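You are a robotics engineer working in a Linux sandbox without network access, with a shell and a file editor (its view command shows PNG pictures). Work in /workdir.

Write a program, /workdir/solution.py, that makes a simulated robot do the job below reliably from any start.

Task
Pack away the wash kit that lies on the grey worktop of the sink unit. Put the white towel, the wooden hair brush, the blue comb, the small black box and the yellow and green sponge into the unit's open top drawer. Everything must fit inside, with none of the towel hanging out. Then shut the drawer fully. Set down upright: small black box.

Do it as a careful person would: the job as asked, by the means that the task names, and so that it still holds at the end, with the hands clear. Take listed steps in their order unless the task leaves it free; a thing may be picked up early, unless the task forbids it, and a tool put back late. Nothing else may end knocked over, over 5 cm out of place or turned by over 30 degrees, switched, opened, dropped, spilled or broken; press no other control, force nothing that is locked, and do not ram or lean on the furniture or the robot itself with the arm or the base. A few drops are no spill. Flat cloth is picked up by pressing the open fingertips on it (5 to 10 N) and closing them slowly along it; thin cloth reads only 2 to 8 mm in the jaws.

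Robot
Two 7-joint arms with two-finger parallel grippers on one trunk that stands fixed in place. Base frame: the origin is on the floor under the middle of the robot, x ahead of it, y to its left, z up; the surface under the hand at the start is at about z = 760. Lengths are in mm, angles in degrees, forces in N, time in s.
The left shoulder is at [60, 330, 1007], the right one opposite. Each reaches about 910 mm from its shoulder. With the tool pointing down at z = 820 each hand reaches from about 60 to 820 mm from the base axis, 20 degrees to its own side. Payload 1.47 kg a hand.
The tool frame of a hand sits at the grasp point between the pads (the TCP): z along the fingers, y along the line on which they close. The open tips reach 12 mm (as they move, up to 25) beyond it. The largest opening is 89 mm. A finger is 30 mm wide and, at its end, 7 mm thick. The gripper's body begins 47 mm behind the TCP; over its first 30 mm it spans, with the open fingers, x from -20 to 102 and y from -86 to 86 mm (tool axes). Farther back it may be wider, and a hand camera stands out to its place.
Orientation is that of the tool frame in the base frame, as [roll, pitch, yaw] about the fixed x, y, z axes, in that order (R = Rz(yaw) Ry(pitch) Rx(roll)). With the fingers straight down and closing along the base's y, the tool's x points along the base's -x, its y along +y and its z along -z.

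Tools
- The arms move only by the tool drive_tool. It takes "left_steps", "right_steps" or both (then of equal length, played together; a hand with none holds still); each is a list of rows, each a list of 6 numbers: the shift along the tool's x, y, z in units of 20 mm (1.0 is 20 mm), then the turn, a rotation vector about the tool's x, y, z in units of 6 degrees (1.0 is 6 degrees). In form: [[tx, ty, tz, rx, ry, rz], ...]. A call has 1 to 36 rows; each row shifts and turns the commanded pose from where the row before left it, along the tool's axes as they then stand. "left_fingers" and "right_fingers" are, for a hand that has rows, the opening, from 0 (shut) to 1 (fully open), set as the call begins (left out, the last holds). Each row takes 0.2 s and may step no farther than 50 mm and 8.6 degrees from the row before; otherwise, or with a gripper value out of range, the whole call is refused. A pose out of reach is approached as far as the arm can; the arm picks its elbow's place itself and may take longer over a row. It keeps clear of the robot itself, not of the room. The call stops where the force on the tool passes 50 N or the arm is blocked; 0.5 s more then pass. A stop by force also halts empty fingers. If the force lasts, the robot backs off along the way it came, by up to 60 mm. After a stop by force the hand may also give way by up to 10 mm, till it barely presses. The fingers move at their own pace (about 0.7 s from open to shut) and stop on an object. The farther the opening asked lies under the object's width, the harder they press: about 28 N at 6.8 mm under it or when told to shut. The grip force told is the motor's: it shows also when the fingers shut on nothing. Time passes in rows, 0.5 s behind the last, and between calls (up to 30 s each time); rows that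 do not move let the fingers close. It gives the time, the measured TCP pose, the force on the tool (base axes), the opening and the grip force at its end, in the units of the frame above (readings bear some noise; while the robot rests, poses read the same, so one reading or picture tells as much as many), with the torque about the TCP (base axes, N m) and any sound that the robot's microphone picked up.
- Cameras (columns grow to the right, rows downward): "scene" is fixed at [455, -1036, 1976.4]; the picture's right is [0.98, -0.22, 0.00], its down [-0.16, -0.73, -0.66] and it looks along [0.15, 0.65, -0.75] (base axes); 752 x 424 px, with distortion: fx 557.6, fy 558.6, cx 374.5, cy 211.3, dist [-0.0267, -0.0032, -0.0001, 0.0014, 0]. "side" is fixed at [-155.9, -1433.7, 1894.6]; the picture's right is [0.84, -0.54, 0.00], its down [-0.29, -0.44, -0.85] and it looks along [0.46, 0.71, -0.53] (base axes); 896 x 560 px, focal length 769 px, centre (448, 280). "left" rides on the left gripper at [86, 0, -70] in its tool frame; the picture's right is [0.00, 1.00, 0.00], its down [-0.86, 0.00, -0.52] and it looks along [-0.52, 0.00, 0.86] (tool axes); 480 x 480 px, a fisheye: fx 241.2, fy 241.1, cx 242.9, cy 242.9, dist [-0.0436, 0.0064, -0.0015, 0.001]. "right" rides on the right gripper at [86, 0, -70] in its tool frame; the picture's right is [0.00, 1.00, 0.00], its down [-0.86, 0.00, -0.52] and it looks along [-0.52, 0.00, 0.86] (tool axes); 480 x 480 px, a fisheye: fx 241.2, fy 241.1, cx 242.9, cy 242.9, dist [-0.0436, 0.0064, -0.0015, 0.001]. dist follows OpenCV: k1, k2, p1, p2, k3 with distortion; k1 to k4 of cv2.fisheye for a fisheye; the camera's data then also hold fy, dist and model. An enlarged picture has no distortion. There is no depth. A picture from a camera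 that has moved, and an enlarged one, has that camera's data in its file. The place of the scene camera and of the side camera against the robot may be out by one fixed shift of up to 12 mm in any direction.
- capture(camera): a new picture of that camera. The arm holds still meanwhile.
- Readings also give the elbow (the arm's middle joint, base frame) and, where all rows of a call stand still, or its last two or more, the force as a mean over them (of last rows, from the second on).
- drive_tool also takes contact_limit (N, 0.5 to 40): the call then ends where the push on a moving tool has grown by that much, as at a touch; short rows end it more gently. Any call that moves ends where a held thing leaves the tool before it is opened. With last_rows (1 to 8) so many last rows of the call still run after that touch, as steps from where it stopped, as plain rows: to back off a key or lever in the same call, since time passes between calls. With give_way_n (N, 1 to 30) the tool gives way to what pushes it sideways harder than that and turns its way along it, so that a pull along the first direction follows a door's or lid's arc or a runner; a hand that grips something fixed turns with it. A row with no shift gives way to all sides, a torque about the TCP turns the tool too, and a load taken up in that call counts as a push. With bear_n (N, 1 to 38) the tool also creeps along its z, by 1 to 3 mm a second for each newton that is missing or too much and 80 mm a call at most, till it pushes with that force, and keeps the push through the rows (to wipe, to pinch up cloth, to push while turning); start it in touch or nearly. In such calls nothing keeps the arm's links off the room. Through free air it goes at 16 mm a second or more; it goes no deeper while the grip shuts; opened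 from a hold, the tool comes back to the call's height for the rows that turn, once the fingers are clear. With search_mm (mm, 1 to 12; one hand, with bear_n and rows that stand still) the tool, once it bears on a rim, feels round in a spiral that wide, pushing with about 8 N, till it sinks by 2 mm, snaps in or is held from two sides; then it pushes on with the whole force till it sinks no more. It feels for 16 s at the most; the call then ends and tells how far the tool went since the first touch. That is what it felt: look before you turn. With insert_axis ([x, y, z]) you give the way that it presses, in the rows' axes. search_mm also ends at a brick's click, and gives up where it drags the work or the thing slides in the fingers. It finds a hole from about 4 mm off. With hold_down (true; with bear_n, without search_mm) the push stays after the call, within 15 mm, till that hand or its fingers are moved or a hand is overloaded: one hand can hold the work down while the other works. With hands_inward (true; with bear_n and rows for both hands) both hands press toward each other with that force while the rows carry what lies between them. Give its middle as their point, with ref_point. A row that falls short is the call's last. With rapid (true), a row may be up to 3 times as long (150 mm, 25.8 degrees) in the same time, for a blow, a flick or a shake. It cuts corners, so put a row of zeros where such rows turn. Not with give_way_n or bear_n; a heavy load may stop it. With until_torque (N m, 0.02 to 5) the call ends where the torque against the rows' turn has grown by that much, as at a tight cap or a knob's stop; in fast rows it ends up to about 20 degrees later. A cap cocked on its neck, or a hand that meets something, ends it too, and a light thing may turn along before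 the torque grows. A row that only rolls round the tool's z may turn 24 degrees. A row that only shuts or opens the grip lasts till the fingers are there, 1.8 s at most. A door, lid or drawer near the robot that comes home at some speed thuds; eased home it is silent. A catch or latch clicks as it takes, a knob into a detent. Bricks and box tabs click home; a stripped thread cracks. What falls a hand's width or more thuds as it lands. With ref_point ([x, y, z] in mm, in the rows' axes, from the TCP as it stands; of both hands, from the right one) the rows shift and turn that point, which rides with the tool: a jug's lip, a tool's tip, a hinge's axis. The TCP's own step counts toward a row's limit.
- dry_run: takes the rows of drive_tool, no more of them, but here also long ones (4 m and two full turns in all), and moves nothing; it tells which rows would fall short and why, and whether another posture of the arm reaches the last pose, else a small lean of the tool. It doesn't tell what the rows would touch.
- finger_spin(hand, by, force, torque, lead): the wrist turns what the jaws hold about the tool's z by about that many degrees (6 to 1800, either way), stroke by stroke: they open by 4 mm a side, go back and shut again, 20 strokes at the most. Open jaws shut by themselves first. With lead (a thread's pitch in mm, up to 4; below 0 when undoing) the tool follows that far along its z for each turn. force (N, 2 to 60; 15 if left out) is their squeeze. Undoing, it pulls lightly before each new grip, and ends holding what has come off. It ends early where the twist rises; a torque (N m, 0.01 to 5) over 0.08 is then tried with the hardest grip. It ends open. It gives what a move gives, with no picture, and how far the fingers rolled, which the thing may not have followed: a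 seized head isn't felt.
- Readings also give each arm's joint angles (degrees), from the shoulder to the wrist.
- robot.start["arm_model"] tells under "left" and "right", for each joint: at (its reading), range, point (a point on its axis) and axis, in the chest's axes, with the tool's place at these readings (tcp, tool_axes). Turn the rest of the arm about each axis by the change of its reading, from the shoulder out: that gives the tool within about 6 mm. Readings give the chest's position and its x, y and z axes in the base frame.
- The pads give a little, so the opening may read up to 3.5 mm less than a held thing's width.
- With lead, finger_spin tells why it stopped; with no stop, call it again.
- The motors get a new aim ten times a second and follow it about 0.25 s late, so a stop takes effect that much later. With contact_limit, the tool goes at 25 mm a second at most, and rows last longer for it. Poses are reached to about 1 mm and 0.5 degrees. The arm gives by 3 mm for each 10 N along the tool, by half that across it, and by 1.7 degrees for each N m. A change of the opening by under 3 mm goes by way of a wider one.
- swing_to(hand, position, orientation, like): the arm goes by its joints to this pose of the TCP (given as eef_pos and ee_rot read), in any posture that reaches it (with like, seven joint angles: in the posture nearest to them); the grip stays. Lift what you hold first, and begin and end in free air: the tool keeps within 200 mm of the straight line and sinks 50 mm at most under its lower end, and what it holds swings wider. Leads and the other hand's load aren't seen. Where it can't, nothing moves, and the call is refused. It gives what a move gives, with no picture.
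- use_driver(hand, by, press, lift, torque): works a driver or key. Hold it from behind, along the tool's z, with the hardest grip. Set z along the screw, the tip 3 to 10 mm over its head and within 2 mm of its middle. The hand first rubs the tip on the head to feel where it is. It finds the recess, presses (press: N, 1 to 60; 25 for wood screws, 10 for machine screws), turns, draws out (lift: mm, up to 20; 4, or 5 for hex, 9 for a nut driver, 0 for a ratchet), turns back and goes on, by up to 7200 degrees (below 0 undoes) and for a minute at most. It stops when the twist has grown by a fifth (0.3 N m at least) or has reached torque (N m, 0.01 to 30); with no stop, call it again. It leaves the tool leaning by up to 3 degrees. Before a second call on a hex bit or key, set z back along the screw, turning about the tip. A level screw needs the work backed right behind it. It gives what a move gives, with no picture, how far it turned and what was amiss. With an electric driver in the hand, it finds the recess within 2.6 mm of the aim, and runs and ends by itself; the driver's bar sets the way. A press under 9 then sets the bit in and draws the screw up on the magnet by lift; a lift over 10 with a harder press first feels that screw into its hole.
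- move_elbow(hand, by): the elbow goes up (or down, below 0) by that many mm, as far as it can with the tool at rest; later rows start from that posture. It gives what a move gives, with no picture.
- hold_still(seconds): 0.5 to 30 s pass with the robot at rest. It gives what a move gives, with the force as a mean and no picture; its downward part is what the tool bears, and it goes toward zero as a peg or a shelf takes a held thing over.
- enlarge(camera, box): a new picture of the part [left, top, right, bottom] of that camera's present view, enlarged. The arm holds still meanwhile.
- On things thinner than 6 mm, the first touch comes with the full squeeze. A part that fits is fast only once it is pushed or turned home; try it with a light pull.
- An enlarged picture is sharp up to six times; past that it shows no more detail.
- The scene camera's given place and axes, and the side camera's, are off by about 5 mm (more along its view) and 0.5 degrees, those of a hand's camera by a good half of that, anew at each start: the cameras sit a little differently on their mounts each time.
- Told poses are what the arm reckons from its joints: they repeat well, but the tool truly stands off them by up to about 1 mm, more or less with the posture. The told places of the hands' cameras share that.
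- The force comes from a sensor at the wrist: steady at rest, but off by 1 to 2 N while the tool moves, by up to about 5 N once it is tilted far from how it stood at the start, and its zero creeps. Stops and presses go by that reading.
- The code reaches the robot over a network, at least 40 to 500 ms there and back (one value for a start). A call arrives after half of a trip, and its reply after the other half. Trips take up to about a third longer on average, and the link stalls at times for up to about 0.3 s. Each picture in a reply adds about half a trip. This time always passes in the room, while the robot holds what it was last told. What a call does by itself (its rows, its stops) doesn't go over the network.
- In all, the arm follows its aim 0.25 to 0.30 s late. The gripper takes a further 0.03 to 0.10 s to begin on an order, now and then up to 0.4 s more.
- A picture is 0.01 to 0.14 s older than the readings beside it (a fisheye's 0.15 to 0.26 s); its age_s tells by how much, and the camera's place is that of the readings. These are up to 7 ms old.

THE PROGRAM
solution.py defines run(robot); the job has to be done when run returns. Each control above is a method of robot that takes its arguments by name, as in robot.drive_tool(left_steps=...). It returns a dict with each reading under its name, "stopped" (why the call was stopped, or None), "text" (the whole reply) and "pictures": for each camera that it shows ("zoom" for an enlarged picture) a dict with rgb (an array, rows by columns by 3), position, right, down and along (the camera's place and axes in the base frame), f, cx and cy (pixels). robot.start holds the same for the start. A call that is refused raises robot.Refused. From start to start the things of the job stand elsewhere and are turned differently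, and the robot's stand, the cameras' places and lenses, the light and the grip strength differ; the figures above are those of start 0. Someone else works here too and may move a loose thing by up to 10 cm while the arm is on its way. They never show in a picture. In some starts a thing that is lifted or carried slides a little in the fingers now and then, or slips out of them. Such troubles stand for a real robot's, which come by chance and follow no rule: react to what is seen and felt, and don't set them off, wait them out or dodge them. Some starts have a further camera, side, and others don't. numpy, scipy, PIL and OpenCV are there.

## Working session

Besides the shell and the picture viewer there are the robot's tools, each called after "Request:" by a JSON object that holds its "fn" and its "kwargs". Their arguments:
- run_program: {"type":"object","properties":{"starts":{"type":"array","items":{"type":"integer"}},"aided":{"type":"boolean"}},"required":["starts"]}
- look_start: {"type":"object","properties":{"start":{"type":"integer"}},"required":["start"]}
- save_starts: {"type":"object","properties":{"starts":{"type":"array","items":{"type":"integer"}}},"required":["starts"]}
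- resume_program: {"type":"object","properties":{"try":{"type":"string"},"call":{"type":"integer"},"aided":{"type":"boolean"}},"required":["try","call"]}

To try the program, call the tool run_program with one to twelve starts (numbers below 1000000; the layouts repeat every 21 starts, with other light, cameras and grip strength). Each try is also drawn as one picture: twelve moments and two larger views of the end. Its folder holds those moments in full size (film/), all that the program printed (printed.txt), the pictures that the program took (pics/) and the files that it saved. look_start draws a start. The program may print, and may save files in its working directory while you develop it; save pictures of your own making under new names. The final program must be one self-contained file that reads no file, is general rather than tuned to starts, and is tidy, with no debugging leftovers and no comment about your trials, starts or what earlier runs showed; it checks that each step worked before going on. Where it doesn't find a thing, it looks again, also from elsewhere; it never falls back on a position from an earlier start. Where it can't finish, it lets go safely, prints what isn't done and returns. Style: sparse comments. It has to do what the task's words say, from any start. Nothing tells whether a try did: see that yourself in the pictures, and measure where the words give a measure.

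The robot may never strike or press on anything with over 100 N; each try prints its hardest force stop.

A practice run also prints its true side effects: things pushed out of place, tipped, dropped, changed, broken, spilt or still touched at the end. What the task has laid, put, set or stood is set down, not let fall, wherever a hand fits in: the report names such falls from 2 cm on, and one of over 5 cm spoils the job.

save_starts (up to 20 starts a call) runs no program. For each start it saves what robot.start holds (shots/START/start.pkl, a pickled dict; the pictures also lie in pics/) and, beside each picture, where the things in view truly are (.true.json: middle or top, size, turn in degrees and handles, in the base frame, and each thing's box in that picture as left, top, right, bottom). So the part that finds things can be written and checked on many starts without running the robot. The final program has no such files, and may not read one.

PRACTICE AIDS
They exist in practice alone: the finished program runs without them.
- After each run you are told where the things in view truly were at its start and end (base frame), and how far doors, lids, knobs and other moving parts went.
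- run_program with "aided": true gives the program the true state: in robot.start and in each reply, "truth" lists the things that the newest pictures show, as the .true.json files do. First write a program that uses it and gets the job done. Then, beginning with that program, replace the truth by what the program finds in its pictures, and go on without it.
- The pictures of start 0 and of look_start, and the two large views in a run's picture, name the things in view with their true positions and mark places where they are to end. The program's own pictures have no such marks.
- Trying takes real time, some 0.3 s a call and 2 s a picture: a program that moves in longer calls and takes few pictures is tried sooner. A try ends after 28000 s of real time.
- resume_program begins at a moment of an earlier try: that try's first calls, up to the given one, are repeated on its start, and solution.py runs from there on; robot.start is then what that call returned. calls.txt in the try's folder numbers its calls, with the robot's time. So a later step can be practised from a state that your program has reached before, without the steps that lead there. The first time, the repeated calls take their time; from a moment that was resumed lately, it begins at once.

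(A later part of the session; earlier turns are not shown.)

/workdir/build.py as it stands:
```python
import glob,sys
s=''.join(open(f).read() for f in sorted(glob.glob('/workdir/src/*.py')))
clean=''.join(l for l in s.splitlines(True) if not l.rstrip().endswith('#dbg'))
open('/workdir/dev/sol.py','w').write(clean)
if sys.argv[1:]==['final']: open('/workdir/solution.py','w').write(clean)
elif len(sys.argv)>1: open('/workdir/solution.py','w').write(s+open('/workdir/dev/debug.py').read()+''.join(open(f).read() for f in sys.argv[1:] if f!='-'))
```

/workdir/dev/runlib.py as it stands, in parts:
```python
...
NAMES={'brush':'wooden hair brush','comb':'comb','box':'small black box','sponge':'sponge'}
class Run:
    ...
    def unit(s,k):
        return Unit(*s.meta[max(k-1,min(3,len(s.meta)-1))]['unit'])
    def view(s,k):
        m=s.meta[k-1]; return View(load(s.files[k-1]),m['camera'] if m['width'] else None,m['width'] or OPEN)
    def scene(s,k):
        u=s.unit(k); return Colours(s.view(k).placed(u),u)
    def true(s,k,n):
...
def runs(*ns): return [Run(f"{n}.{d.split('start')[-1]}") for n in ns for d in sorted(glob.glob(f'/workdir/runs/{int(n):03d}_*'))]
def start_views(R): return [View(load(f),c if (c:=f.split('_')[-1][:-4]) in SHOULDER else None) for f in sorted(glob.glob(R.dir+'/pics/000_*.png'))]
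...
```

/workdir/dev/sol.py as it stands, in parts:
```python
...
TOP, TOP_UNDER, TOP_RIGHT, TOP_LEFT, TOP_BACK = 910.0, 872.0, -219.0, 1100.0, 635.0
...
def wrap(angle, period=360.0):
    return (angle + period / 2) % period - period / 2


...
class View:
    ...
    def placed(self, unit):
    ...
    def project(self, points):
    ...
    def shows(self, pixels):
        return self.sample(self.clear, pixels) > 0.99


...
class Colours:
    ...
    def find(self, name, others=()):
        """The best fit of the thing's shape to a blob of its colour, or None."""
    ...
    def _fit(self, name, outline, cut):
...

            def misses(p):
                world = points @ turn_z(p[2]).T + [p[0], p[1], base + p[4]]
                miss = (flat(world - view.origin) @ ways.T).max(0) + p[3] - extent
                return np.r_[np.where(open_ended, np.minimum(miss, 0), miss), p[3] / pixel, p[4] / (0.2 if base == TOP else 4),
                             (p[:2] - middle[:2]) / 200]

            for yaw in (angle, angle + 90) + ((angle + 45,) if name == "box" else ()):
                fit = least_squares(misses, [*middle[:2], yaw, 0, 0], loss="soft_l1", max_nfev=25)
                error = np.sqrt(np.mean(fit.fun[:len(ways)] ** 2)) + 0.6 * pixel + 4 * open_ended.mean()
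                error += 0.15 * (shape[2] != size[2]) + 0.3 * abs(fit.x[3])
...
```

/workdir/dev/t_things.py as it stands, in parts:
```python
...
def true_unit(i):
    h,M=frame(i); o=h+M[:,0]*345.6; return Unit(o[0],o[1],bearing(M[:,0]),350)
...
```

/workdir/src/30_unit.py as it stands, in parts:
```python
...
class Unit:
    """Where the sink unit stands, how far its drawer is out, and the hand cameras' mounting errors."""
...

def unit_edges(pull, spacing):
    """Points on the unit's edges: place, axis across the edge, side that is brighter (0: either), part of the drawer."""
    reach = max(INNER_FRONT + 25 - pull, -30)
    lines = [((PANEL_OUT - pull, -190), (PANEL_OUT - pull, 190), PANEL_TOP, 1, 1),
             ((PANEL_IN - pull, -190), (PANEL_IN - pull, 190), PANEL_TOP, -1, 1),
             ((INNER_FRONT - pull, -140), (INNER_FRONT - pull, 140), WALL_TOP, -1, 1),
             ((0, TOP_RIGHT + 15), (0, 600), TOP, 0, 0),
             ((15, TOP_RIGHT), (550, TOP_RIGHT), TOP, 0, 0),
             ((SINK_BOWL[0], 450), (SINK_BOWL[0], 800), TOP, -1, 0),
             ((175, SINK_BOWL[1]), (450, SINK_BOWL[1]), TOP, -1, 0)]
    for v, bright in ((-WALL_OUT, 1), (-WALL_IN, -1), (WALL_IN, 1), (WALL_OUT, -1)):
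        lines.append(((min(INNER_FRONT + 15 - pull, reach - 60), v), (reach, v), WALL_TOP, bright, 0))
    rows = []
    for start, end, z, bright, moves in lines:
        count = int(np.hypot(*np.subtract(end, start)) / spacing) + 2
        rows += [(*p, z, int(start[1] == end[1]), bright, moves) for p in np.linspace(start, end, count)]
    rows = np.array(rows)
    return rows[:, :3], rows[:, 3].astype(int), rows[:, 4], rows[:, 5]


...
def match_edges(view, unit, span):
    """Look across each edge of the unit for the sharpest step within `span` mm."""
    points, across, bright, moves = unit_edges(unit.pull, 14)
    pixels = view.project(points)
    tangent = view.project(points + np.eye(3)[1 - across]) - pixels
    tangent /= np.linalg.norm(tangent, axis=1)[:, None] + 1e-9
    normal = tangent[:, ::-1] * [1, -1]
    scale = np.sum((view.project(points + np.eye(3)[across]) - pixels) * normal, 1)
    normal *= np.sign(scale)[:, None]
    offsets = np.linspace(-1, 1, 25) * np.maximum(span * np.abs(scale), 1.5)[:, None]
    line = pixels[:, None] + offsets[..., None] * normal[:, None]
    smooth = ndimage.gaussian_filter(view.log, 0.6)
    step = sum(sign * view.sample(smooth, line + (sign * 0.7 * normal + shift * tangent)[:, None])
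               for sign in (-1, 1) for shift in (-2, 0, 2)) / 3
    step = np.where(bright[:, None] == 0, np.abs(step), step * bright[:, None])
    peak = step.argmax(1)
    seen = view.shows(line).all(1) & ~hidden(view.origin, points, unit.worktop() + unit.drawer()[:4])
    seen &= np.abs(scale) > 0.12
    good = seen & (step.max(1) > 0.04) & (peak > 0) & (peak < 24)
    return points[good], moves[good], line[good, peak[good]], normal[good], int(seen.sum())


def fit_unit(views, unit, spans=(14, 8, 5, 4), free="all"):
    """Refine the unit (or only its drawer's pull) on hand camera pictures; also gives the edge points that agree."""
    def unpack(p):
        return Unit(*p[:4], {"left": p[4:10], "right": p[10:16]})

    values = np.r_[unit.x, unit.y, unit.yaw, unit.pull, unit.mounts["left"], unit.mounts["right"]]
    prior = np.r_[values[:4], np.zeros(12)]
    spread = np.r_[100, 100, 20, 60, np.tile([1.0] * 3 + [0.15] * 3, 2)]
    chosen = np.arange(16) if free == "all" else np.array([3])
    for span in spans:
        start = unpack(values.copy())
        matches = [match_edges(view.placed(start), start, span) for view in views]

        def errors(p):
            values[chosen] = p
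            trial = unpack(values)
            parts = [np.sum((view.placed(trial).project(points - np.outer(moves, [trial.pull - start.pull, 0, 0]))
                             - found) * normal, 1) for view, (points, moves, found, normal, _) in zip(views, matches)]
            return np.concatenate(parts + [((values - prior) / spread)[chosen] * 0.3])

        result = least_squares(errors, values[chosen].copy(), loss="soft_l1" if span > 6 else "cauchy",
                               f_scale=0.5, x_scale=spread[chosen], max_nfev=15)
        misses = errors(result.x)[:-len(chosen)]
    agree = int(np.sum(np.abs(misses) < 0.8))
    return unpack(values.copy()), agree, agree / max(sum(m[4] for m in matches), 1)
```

View /workdir/pics/m.png

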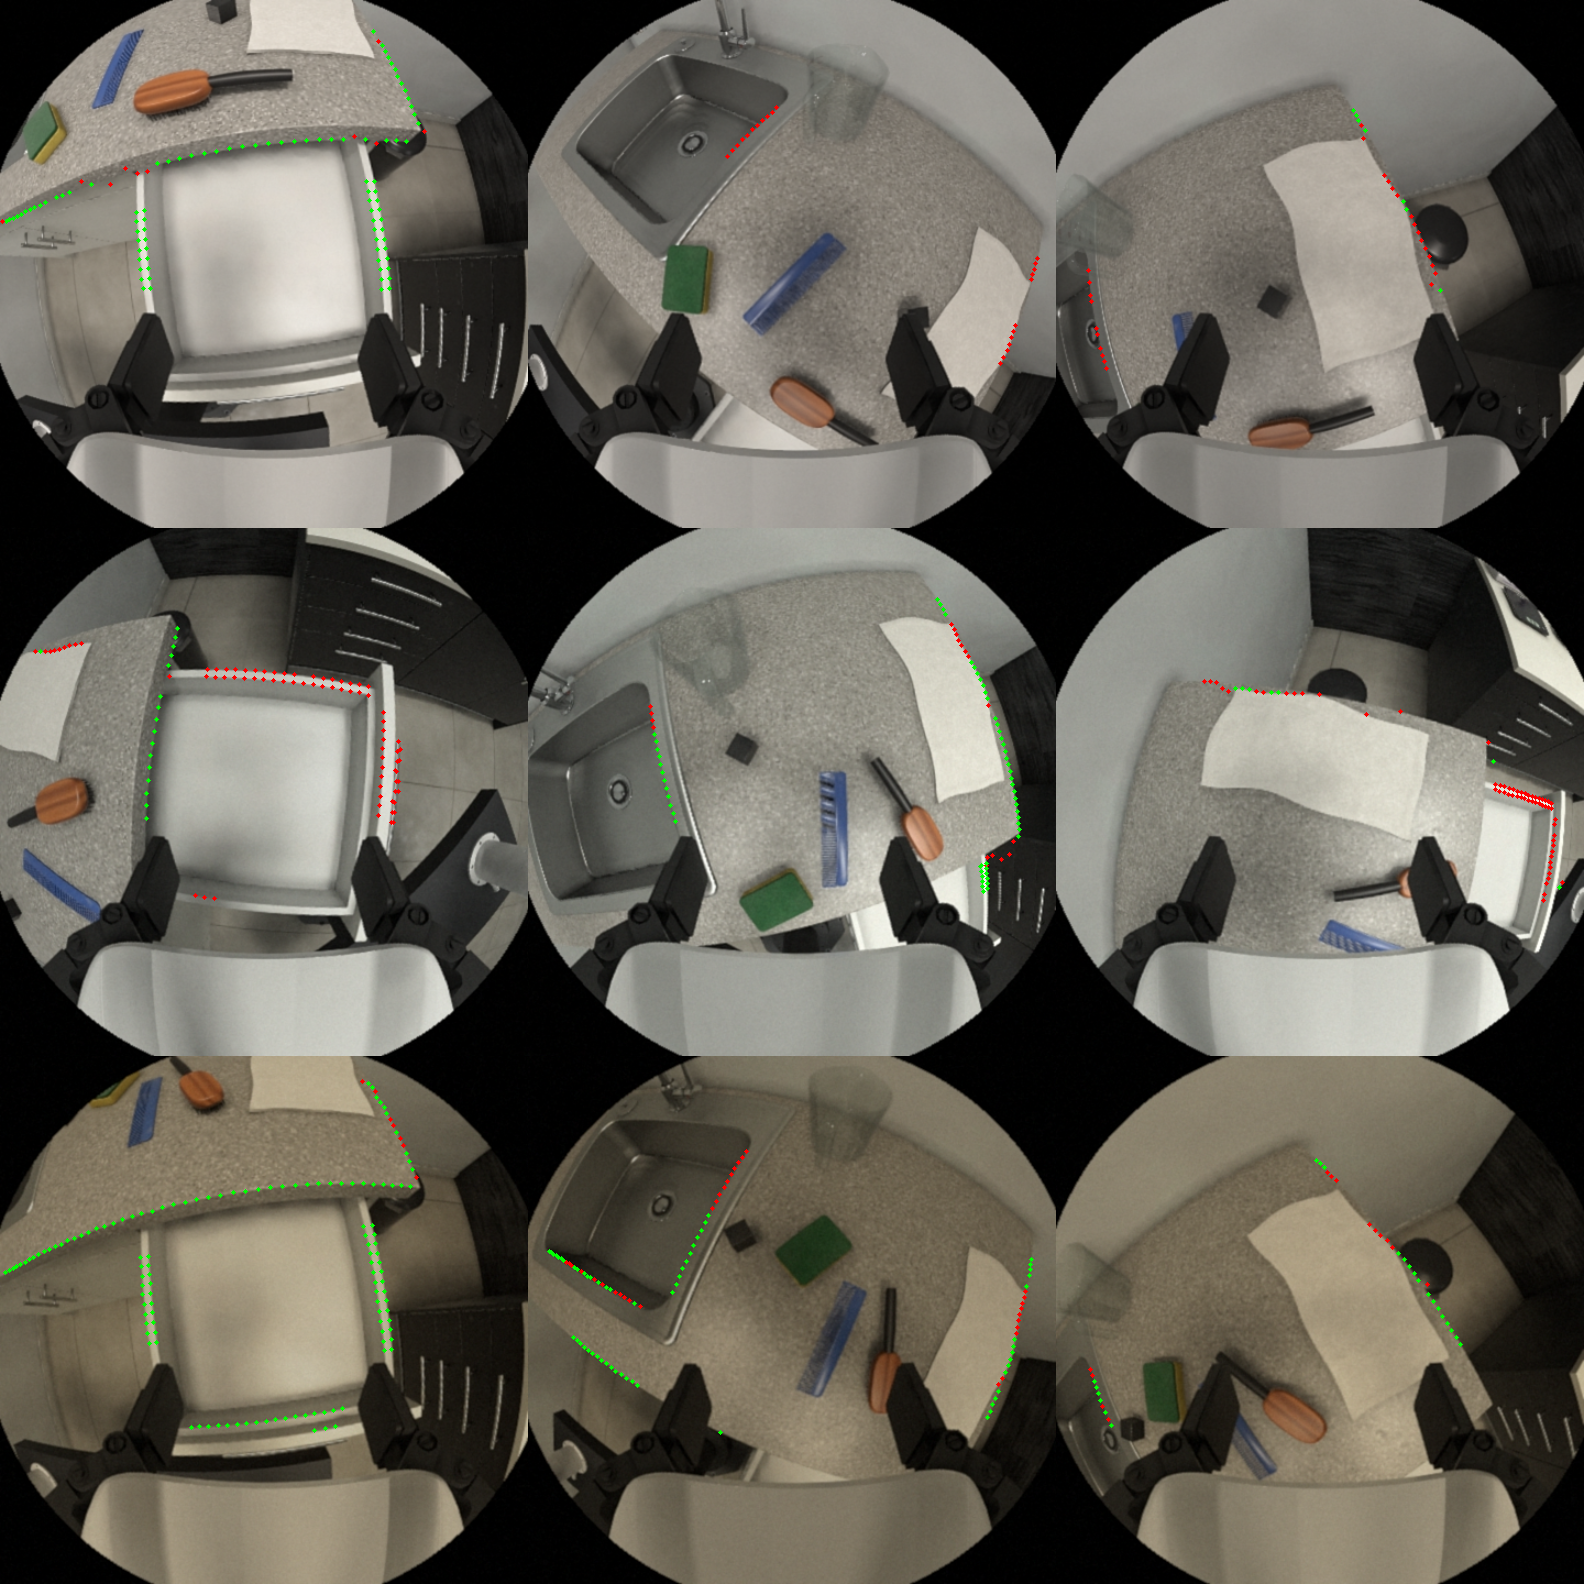

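```bash
cd /workdir && python3 - <<'EOF'
p='/workdir/src/30_unit.py'; s=open(p).read()
s=s.replace("def unit_edges(pull, spacing):","def unit_edges(pull, spacing, from_front=False):")
s=s.replace("((0, TOP_RIGHT + 15), (0, 600), TOP, 0, 0),","((0, TOP_RIGHT + 15), (0, 600), TOP_UNDER if from_front else TOP, 0, 0),")
s=s.replace("unit_edges(unit.pull, 14)","unit_edges(unit.pull, 14, view.origin[0] < 0)")
s=s.replace('''    spread = np.r_[100, 100, 20, 60, np.tile([1.0] * 3 + [0.15] * 3, 2)]
    chosen = np.arange(16) if free == "all" else np.array([3])
''','''    spread = np.r_[100, 100, 20, 60, np.tile([1.5] * 3 + [0.2] * 3, 2)]
''')
a=s.index("        def errors(p):"); b=s.index("    agree = int(")
s=s[:a]+'''        def misses(p):
            trial = unpack(p)
            return np.concatenate([np.sum((view.placed(trial).project(points - np.outer(moves, [trial.pull - start.pull, 0, 0]))
                                           - found) * normal, 1) for view, (points, moves, found, normal, _) in zip(views, matches)])

        for scale in (span / 4, span / 6, span / 9):
            weights = 1 / np.hypot(1, misses(values) / scale)
            values = least_squares(lambda p: np.r_[misses(p) * weights, (p - prior) / spread], values, x_scale=spread, max_nfev=3).x
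'''+s[b:]
s=s.replace("np.abs(misses) < 0.8","np.abs(misses(values)) < 0.8")
s=s.replace('spans=(14, 8, 5, 4), free="all"):','spans=(14, 8, 5, 4)):').replace("Refine the unit (or only its drawer's pull) on hand","Refine the unit on hand")
open(p,'w').write(s)
EOF
python3 build.py; cd dev; cat > v3.py <<'EOF'
from runlib import *
from t_things import true_unit
import time
for R in runs(*sys.argv[1:]):
    T=true_unit(R.start%21); V=[v for v in start_views(R) if v.hand]; t=time.time()
    U0=Unit(*R.meta[0]['unit'][:4]); U,a,s=fit_unit(V,U0)
    o='%-5s start %s %d %.2f'%(R.name,np.round([U.x-T.x,U.y-T.y,U.yaw-T.yaw,U.pull-350],1),a,s)
    U,a,s=fit_unit(V+[R.view(k) for k in (1,2,3)],U,(8,5,4))
    print(o,'| all',np.round([U.x-T.x,U.y-T.y,U.yaw-T.yaw,U.pull-350],1),a,'%.2f'%s,np.round(U.mounts[R.meta[0]['camera']],1),'%.1fs'%(time.time()-t))
    for m in R.meta: m['unit']=(U.x,U.y,U.yaw,U.pull,U.mounts)
    pickle.dump(R.meta,open(R.dir+'/pics.pkl','wb'))
EOF
python3 v3.py 6 7; cat > v4.py <<'EOF'
from runlib import *
for name in sys.argv[1].split(','):
  for R in (runs(name) if '.' not in name else [Run(name)]):
    for k in (map(int,sys.argv[2:]) if sys.argv[2:] else range(1,len(R)+1)):
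        if k>len(R): continue
        sc=R.scene(k); o=f'{R.name:5s} {k:2d}{"z" if not sc.view.model else " "}'; F=[]
        for n in NAMES:
            f=sc.find(n,F); t=R.true(k,n)
            if f: F.append(f)
            if t:
                c=np.r_[t[0],t[2]]; vis=sc.view.shows(sc.view.project(c)[None])[0]; dist=np.linalg.norm(c-sc.view.origin)
            if f and t: o+=' | %s %3.0f %3.0f y%3.0f e%.1f%s d%3.0f'%(n,*(f.place-t[0]),wrap(f.yaw-t[1],{'brush':360,'box':90}.get(n,180)),f.error,' ' if f.upright else '!',dist)
            elif f: o+=' | %s ?(%3.0f %3.0f) e%.1f     '%(n,*f.place,f.error)
            elif t and vis: o+=f' | {n} MISSED d{dist:3.0f}'+' '*11
            else: o+=' | '+' '*(len(n)+23)
        print(o.rstrip(' |'))
EOF
python3 v4.py 7 1 2 3 5 6 7
```

```text
6.2   start [ 0.2  0.1 -0.  -0.5] 382 0.89 | all [ 0.1  1.4 -0.1  0.5] 708 0.88 [ 0.   2.  -2.7  0.3  0.2  0.2] 0.5s
7.0   start [-0.5 -0.7  0.  -0.9] 346 0.77 | all [ 0.8 -2.  -0.2  0.1] 569 0.77 [-0.3  2.3 -4.1  0.2  0.2 -0.2] 0.5s
7.11  start [-1.7 -3.9 -0.1 -0.8] 400 0.85 | all [ 2.3  0.7 -0.1  0.3] 711 0.83 [ 1.   0.7 -6.4  0.2 -0.1  0. ] 0.5s
7.13  start [-2.1 -4.  -0.  -1.2] 323 0.78 | all [ 3.4 -0.  -0.1  1.4] 497 0.73 [ 2.1 -0.4  3.5  0.1  0.1  0.1] 0.4s
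7.19  start [-2.3 -1.7  0.1 -0.7] 282 0.67 | all [ 2.6 -0.2  0.1  1.2] 480 0.69 [ 1.7  0.1  2.7  0.  -0.1 -0. ] 0.5s
7.3   start [-0.2 -1.6 -0.2  0.5] 320 0.85 | all [-0.4  2.6 -0.3  1.4] 576 0.85 [ 2.3  3.3 -1.3  0.3 -0.3 -0. ] 0.5s
7.8   start [-2.9 -1.3 -0.1  0.4] 373 0.86 | all [ 2.2 -0.4 -0.2  1. ] 681 0.84 [ 1.5  0.6  0.8  0.1  0.1 -0. ] 0.5s
7.0    1  | brush   3  -0 y  0 e3.2  d413 | comb  -1  -2 y  0 e2.9  d464
7.0    2  |                              | comb   3  -4 y  2 e5.3  d387 | box  -1  -1 y -0 e3.0  d394 | sponge   1  -1 y -1 e1.6  d383
7.0    3  | brush   1   0 y -5 e3.5  d368 |                             |                            | sponge  -1  -4 y  1 e4.1  d446
7.0    5  |                              |                             | box   1  -5 y -1 e2.7  d216
7.0    6z |                              |                             | box   1  -3 y  0 e1.0  d216
7.0    7  | brush  -0  -3 y  4 e1.8  d295 |                             | box -16 -67 y-23 e5.2! d219 | sponge  -1  -1 y  0 e1.8  d214
7.11   1  | brush   4   0 y  1 e2.8  d350 | comb  -2  -2 y  1 e4.1  d423
7.11   2  |                              | comb   1  -2 y  1 e2.7  d392 | box   1  -1 y  4 e2.8  d379 | sponge   0  -0 y  1 e2.7  d404
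7.11   3
7.11   5  |                              | comb  -0   0 y  0 e1.8  d206 | box  -2  -1 y  1 e1.9  d274 | sponge   0  -1 y  1 e1.5  d206
7.11   6  | brush   4   0 y  1 e2.7  d351 | comb  -1   4 y -3 e4.5  d424
7.11   7z
7.13   1  | brush   4  -1 y -8 e1.8  d328 | comb   2   2 y  2 e2.8  d463 | box   8  -2 y-23 e4.6  d457 | sponge  -5  -5 y -8 e5.1  d469
7.13   2  |                              | comb   2   1 y  0 e2.5  d372 |                            | sponge   3   1 y  2 e3.4  d391
7.13   3  |                              |                             | box   3   1 y -1 e3.0  d358
7.13   5  |                              | comb   1   0 y -0 e1.9  d298 | box   4  -8 y-14 e4.8! d209 | sponge MISSED d403
7.13   6z |                              |                             | box   4  -5 y -5 e3.3! d208
7.13   7  |                              | comb   4  -5 y  2 e5.9  d266 | box MISSED d390            | sponge   2  -0 y  0 e1.6  d205
7.19   1  | brush   5   1 y -1 e2.8  d350 | comb  -0   2 y  0 e2.2  d374 |                            | sponge  -3  -2 y  0 e3.3  d425
7.19   2  |                              | comb MISSED d377            | box   3   6 y  1 e4.2  d376 | sponge  -1   1 y  2 e3.4  d381
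7.19   3
7.19   5  | brush   2  -4 y  4 e1.9  d341 | comb   1  -1 y -0 e3.5  d300 | box   1   1 y -1 e2.5  d210
7.19   6z |                              |                             | box   1   4 y -1 e3.0! d210
7.19   7  | brush   2  -2 y  1 e5.0  d273 | comb   1  -1 y  1 e2.0  d237 | box  -1   1 y  1 e1.8  d220 | sponge  -0  -0 y  1 e1.3  d205
7.3    1  | brush   5   3 y  4 e4.9  d473 | comb   2   2 y  1 e4.1  d515 | box -48 -493 y 38 e5.9! d412 | sponge MISSED d499
7.3    2  | brush  -2   0 y -8 e2.8  d395 | comb  -0   1 y -1 e2.4  d383 | box  -2   0 y 11 e4.7  d402 | sponge   0   1 y  1 e2.5  d379
7.3    3  | brush  -1   3 y  5 e3.0  d380
7.3    5  |                              | comb  -0  -4 y -3 e3.7  d246 | box   4   1 y  2 e2.8  d201 | sponge  -0  -0 y -1 e1.5  d200
7.3    6z |                              |                             | box   4   1 y  2 e3.2  d201
7.3    7  |                              | comb   0  -1 y -1 e2.8  d206 |                            | sponge   1   1 y -0 e1.5  d201
7.8    1  | brush   3  -3 y  3 e5.1  d428 | comb  -2  -2 y -0 e4.3  d494 | box -380 -350 y 37 e5.8! d595 | sponge  -2  -2 y  0 e2.4  d334
7.8    2  | brush   2  -3 y  2 e3.1  d372 | comb  -0  -4 y  1 e2.8  d378 | box  -1  -2 y  1 e2.7  d403
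7.8    3
7.8    5  |                              |                             | box  -4  -0 y -1 e3.2! d210
7.8    6z |                              |                             | box  -7   3 y -5 e5.5! d210
7.8    7  | brush   1  -3 y  1 e4.5  d182 | comb   1  -3 y -0 e3.2  d246 |                            | sponge   1  -1 y  1 e1.4  d197
```

```bash
cd /workdir && ls && wc -l src/* && cat build.py && cat src/10_models.py src/20_camera.py
```

```text
build.py
dev
mont.py
pics
runs
shots
solution.py
src
start0
summ.py
summ2.py
   72 src/10_models.py
  105 src/20_camera.py
  138 src/30_unit.py
  214 src/40_things.py
   48 src/45_cloth.py
  185 src/50_arms.py
  342 src/60_plan.py
  322 src/70_job.py
 1426 total
import glob,sys
s=''.join(open(f).read() for f in sorted(glob.glob('/workdir/src/*.py')))
clean=''.join(l for l in s.splitlines(True) if not l.rstrip().endswith('#dbg'))
open('/workdir/dev/sol.py','w').write(clean)
if sys.argv[1:]==['final']: open('/workdir/solution.py','w').write(clean)
elif len(sys.argv)>1: open('/workdir/solution.py','w').write(s+open('/workdir/dev/debug.py').read()+''.join(open(f).read() for f in sys.argv[1:] if f!='-'))
"""Pack the wash kit into the open top drawer of the sink unit and shut the drawer.

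Work is done in the unit's frame: the origin lies on the floor under the worktop's front
edge, in line with the drawer's middle; u points into the unit, v to its left, z up.
A pose is (u, v, z, yaw, tilt, roll): the camera side of the hand faces `yaw`, and `tilt`
swings the fingers from straight down toward that side.
"""
import functools
import heapq
import itertools
from dataclasses import dataclass, field

import cv2
import numpy as np
from scipy import fft, ndimage
from scipy.optimize import least_squares
from scipy.spatial import cKDTree
from scipy.spatial.transform import Rotation

# The sink unit. Along u, the drawer's parts are given for the shut drawer.
TOP, TOP_UNDER, TOP_RIGHT, TOP_LEFT, TOP_BACK = 910.0, 872.0, -219.0, 1100.0, 635.0
SINK_RIM, SINK_BOWL = (91.0, 363.0), (128.5, 398.0, 497.0, 865.0)
FLOOR, WALL_TOP, WALL_IN, WALL_OUT = 760.0, 835.0, 155.0, 168.0
PANEL_OUT, PANEL_IN, PANEL_TOP, PANEL_HALF = 41.4, 59.5, 866.0, 198.5
INNER_FRONT, INNER_BACK = 72.0, 558.0
BAR_U, BAR_Z, BAR_HALF, BAR_RADIUS = 4.4, 796.0, 98.0, 6.0
JUG_HEIGHT, JUG_FOOT, JUG_RIM, JUG_HANDLE = 145.0, 47.0, 60.0, 53.0

SHOULDER = {"left": (60.0, 330.0, 1007.0), "right": (60.0, -330.0, 1007.0)}
WRIST_BACK, WRIST_ASIDE = 247.0, 76.0
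REACH_MIN, REACH_MAX = 215.0, 638.0
OPEN = 88.8


def tip_reach(width):
    """How far the fingertips stand beyond the TCP at this opening."""
    return float(np.interp(width, [0, 14, 27, 40, 53, 71, OPEN], [25.2, 25.5, 25.2, 24.3, 22.5, 18.5, 12.4]))


def wrap(angle, period=360.0):
    return (angle + period / 2) % period - period / 2


def heading(angle):
    return np.array([np.cos(np.radians(angle)), np.sin(np.radians(angle))])


def bearing(vector):
    vector = np.asarray(vector)
    return np.degrees(np.arctan2(vector[..., 1], vector[..., 0]))


def turn_z(angle):
    c, s = heading(angle)
    return np.array([[c, -s, 0], [s, c, 0], [0, 0, 1.0]])


def corners(low, high):
    return np.array(list(itertools.product(*zip(low, high))), float)


def tool_axes(poses):
    yaw, tilt, roll = np.moveaxis(np.asarray(poses, float)[..., 3:6], -1, 0)
    return Rotation.from_euler("ZYX", np.stack([yaw, -tilt, roll + 180], -1), degrees=True).as_matrix()


def raised(pose, by):
    return np.asarray(pose, float) + [0, 0, by, 0, 0, 0]


class Trouble(Exception):
    """A step did not go as planned."""


class View:
    """A picture with its camera, placed in the base frame or, by `placed`, in the unit's."""

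    def __init__(self, picture, hand=None, width=OPEN):
        self.rgb = np.asarray(picture["rgb"])[..., :3].astype(np.float32)
        self.origin = np.array(picture["position"], float)
        self.axes = np.array([picture["right"], picture["down"], picture["along"]], float)
        self.focal = np.array([picture["f"], picture.get("fy", picture["f"])], float)
        self.centre = np.array([picture["cx"], picture["cy"]], float)
        self.model = picture.get("model")
        self.dist = np.array(picture.get("dist", np.zeros(5)), float)
        self.hand = hand
        self.size = self.rgb.shape[1::-1]
        self.log = np.log(self.rgb.mean(2) + 10)
        self.clear = np.ones(self.log.shape, bool)
        if self.model == "fisheye":
            rows, cols = np.indices(self.log.shape)
            self.clear = np.hypot(cols - self.centre[0], rows - self.centre[1]) < 1.04 * self.focal[0]
        if hand:
            self.clear &= ~self._own_hand(width)

    def _own_hand(self, width):
        tool = np.array([[0, 1, 0], [-0.857, 0, -0.516], [-0.516, 0, 0.857]]).T @ self.axes
        tip, half = tip_reach(width), width / 2
        parts = [corners((-30, -54, -100), (30, 54, -44))]
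        for side in (-1, 1):
            parts.append(corners((-17, side * (half - 1), tip - 43), (17, side * (half + 14), tip + 1)))
            parts.append(np.vstack([corners((-16, side * (half - 1), tip - 52), (16, side * (half + 15), tip - 36)),
                                    corners((-16, side * 5, -70), (16, side * (half * 0.8 + 54), -44))]))
        mask = np.zeros(self.log.shape, np.uint8)
        steps = np.linspace(0, 1, 5)[:, None, None, None]
        for part in parts:
            points = (part[:, None] * steps + part[None] * (1 - steps)).reshape(-1, 3)
            points = self.origin + (points - [86, 0, -70]) @ tool
            points = points[(points - self.origin) @ self.axes[2] > 3]
            cv2.fillConvexPoly(mask, cv2.convexHull(np.int32(self.project(points).clip(-9e3, 9e3))), 1)
        grow = 2 * int(self.focal[0] / 45) + 1
        return cv2.dilate(mask, np.ones((grow, grow), np.uint8)) > 0

    def placed(self, unit):
        view = object.__new__(View)
        view.__dict__.update(self.__dict__)
        origin, axes = self.origin, self.axes
        if self.hand:
            error = unit.mounts[self.hand]
            origin = origin + error[:3] @ axes
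            axes = Rotation.from_rotvec(error[3:], degrees=True).as_matrix() @ axes
        view.origin, view.axes = unit.point(origin), axes @ turn_z(unit.yaw)
        return view

    def project(self, points):
        x, y, z = np.moveaxis((np.asarray(points, float) - self.origin) @ self.axes.T, -1, 0)
        k = self.dist
        if self.model == "fisheye":
            r = np.hypot(x, y) + 1e-9
            angle = np.arctan2(r, z)
            t = np.minimum(angle, 1.5) ** 2
            gain = angle * (1 + t * (k[0] + t * (k[1] + t * (k[2] + t * k[3])))) / r
            a, b = x * gain, y * gain
        else:
            a, b = x / np.maximum(z, 1e-3), y / np.maximum(z, 1e-3)
            t = np.minimum(a * a + b * b, 2.0)
            gain = 1 + t * (k[0] + t * (k[1] + t * k[4]))
            a, b = (a * gain + 2 * k[2] * a * b + k[3] * (t + 2 * np.minimum(a * a, 2)),
                    b * gain + 2 * k[3] * a * b + k[2] * (t + 2 * np.minimum(b * b, 2)))
        return np.stack([a, b], -1) * self.focal + self.centre

    def rays(self, pixels):
        pixels = np.asarray(pixels, float)
        flat = ((pixels - self.centre) / self.focal).reshape(-1, 1, 2)
        if self.model == "fisheye":
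            flat = cv2.fisheye.undistortPoints(flat, np.eye(3), self.dist[:4])
        elif self.model:
            flat = cv2.undistortPoints(flat, np.eye(3), self.dist)
        rays = np.c_[flat.reshape(-1, 2), np.ones(len(flat))] @ self.axes
        return (rays / np.linalg.norm(rays, axis=1)[:, None]).reshape(pixels.shape[:-1] + (3,))

    def on_plane(self, rays, z):
        return self.origin + rays * ((z - self.origin[2]) / np.minimum(rays[..., 2:], -1e-3))

    def sample(self, image, pixels):
        at = [pixels[..., 1].clip(-9, 9e3), pixels[..., 0].clip(-9, 9e3)]
        return ndimage.map_coordinates(np.asarray(image, np.float32), at, order=1)

    def shows(self, pixels):
        return self.sample(self.clear, pixels) > 0.99


def plane_grid(us, vs, z):
    u, v = np.meshgrid(us, vs, indexing="ij")
    return np.stack([u, v, np.full(u.shape, float(z))], -1)


def hidden(origin, points, boxes):
    """Whether any of the boxes (low, high) lies between the origin and each point."""
    way = points - origin
    way = np.where(np.abs(way) < 1e-6, 1e-6, way)
    result = np.zeros(points.shape[:-1], bool)
    for low, high in boxes:
        a, b = (np.add(low, 1) - origin) / way, (np.add(high, -1) - origin) / way
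        enter, leave = np.minimum(a, b).max(-1), np.maximum(a, b).min(-1)
        result |= (enter < leave) & (enter < 1) & (leave > 0)
    return result
```

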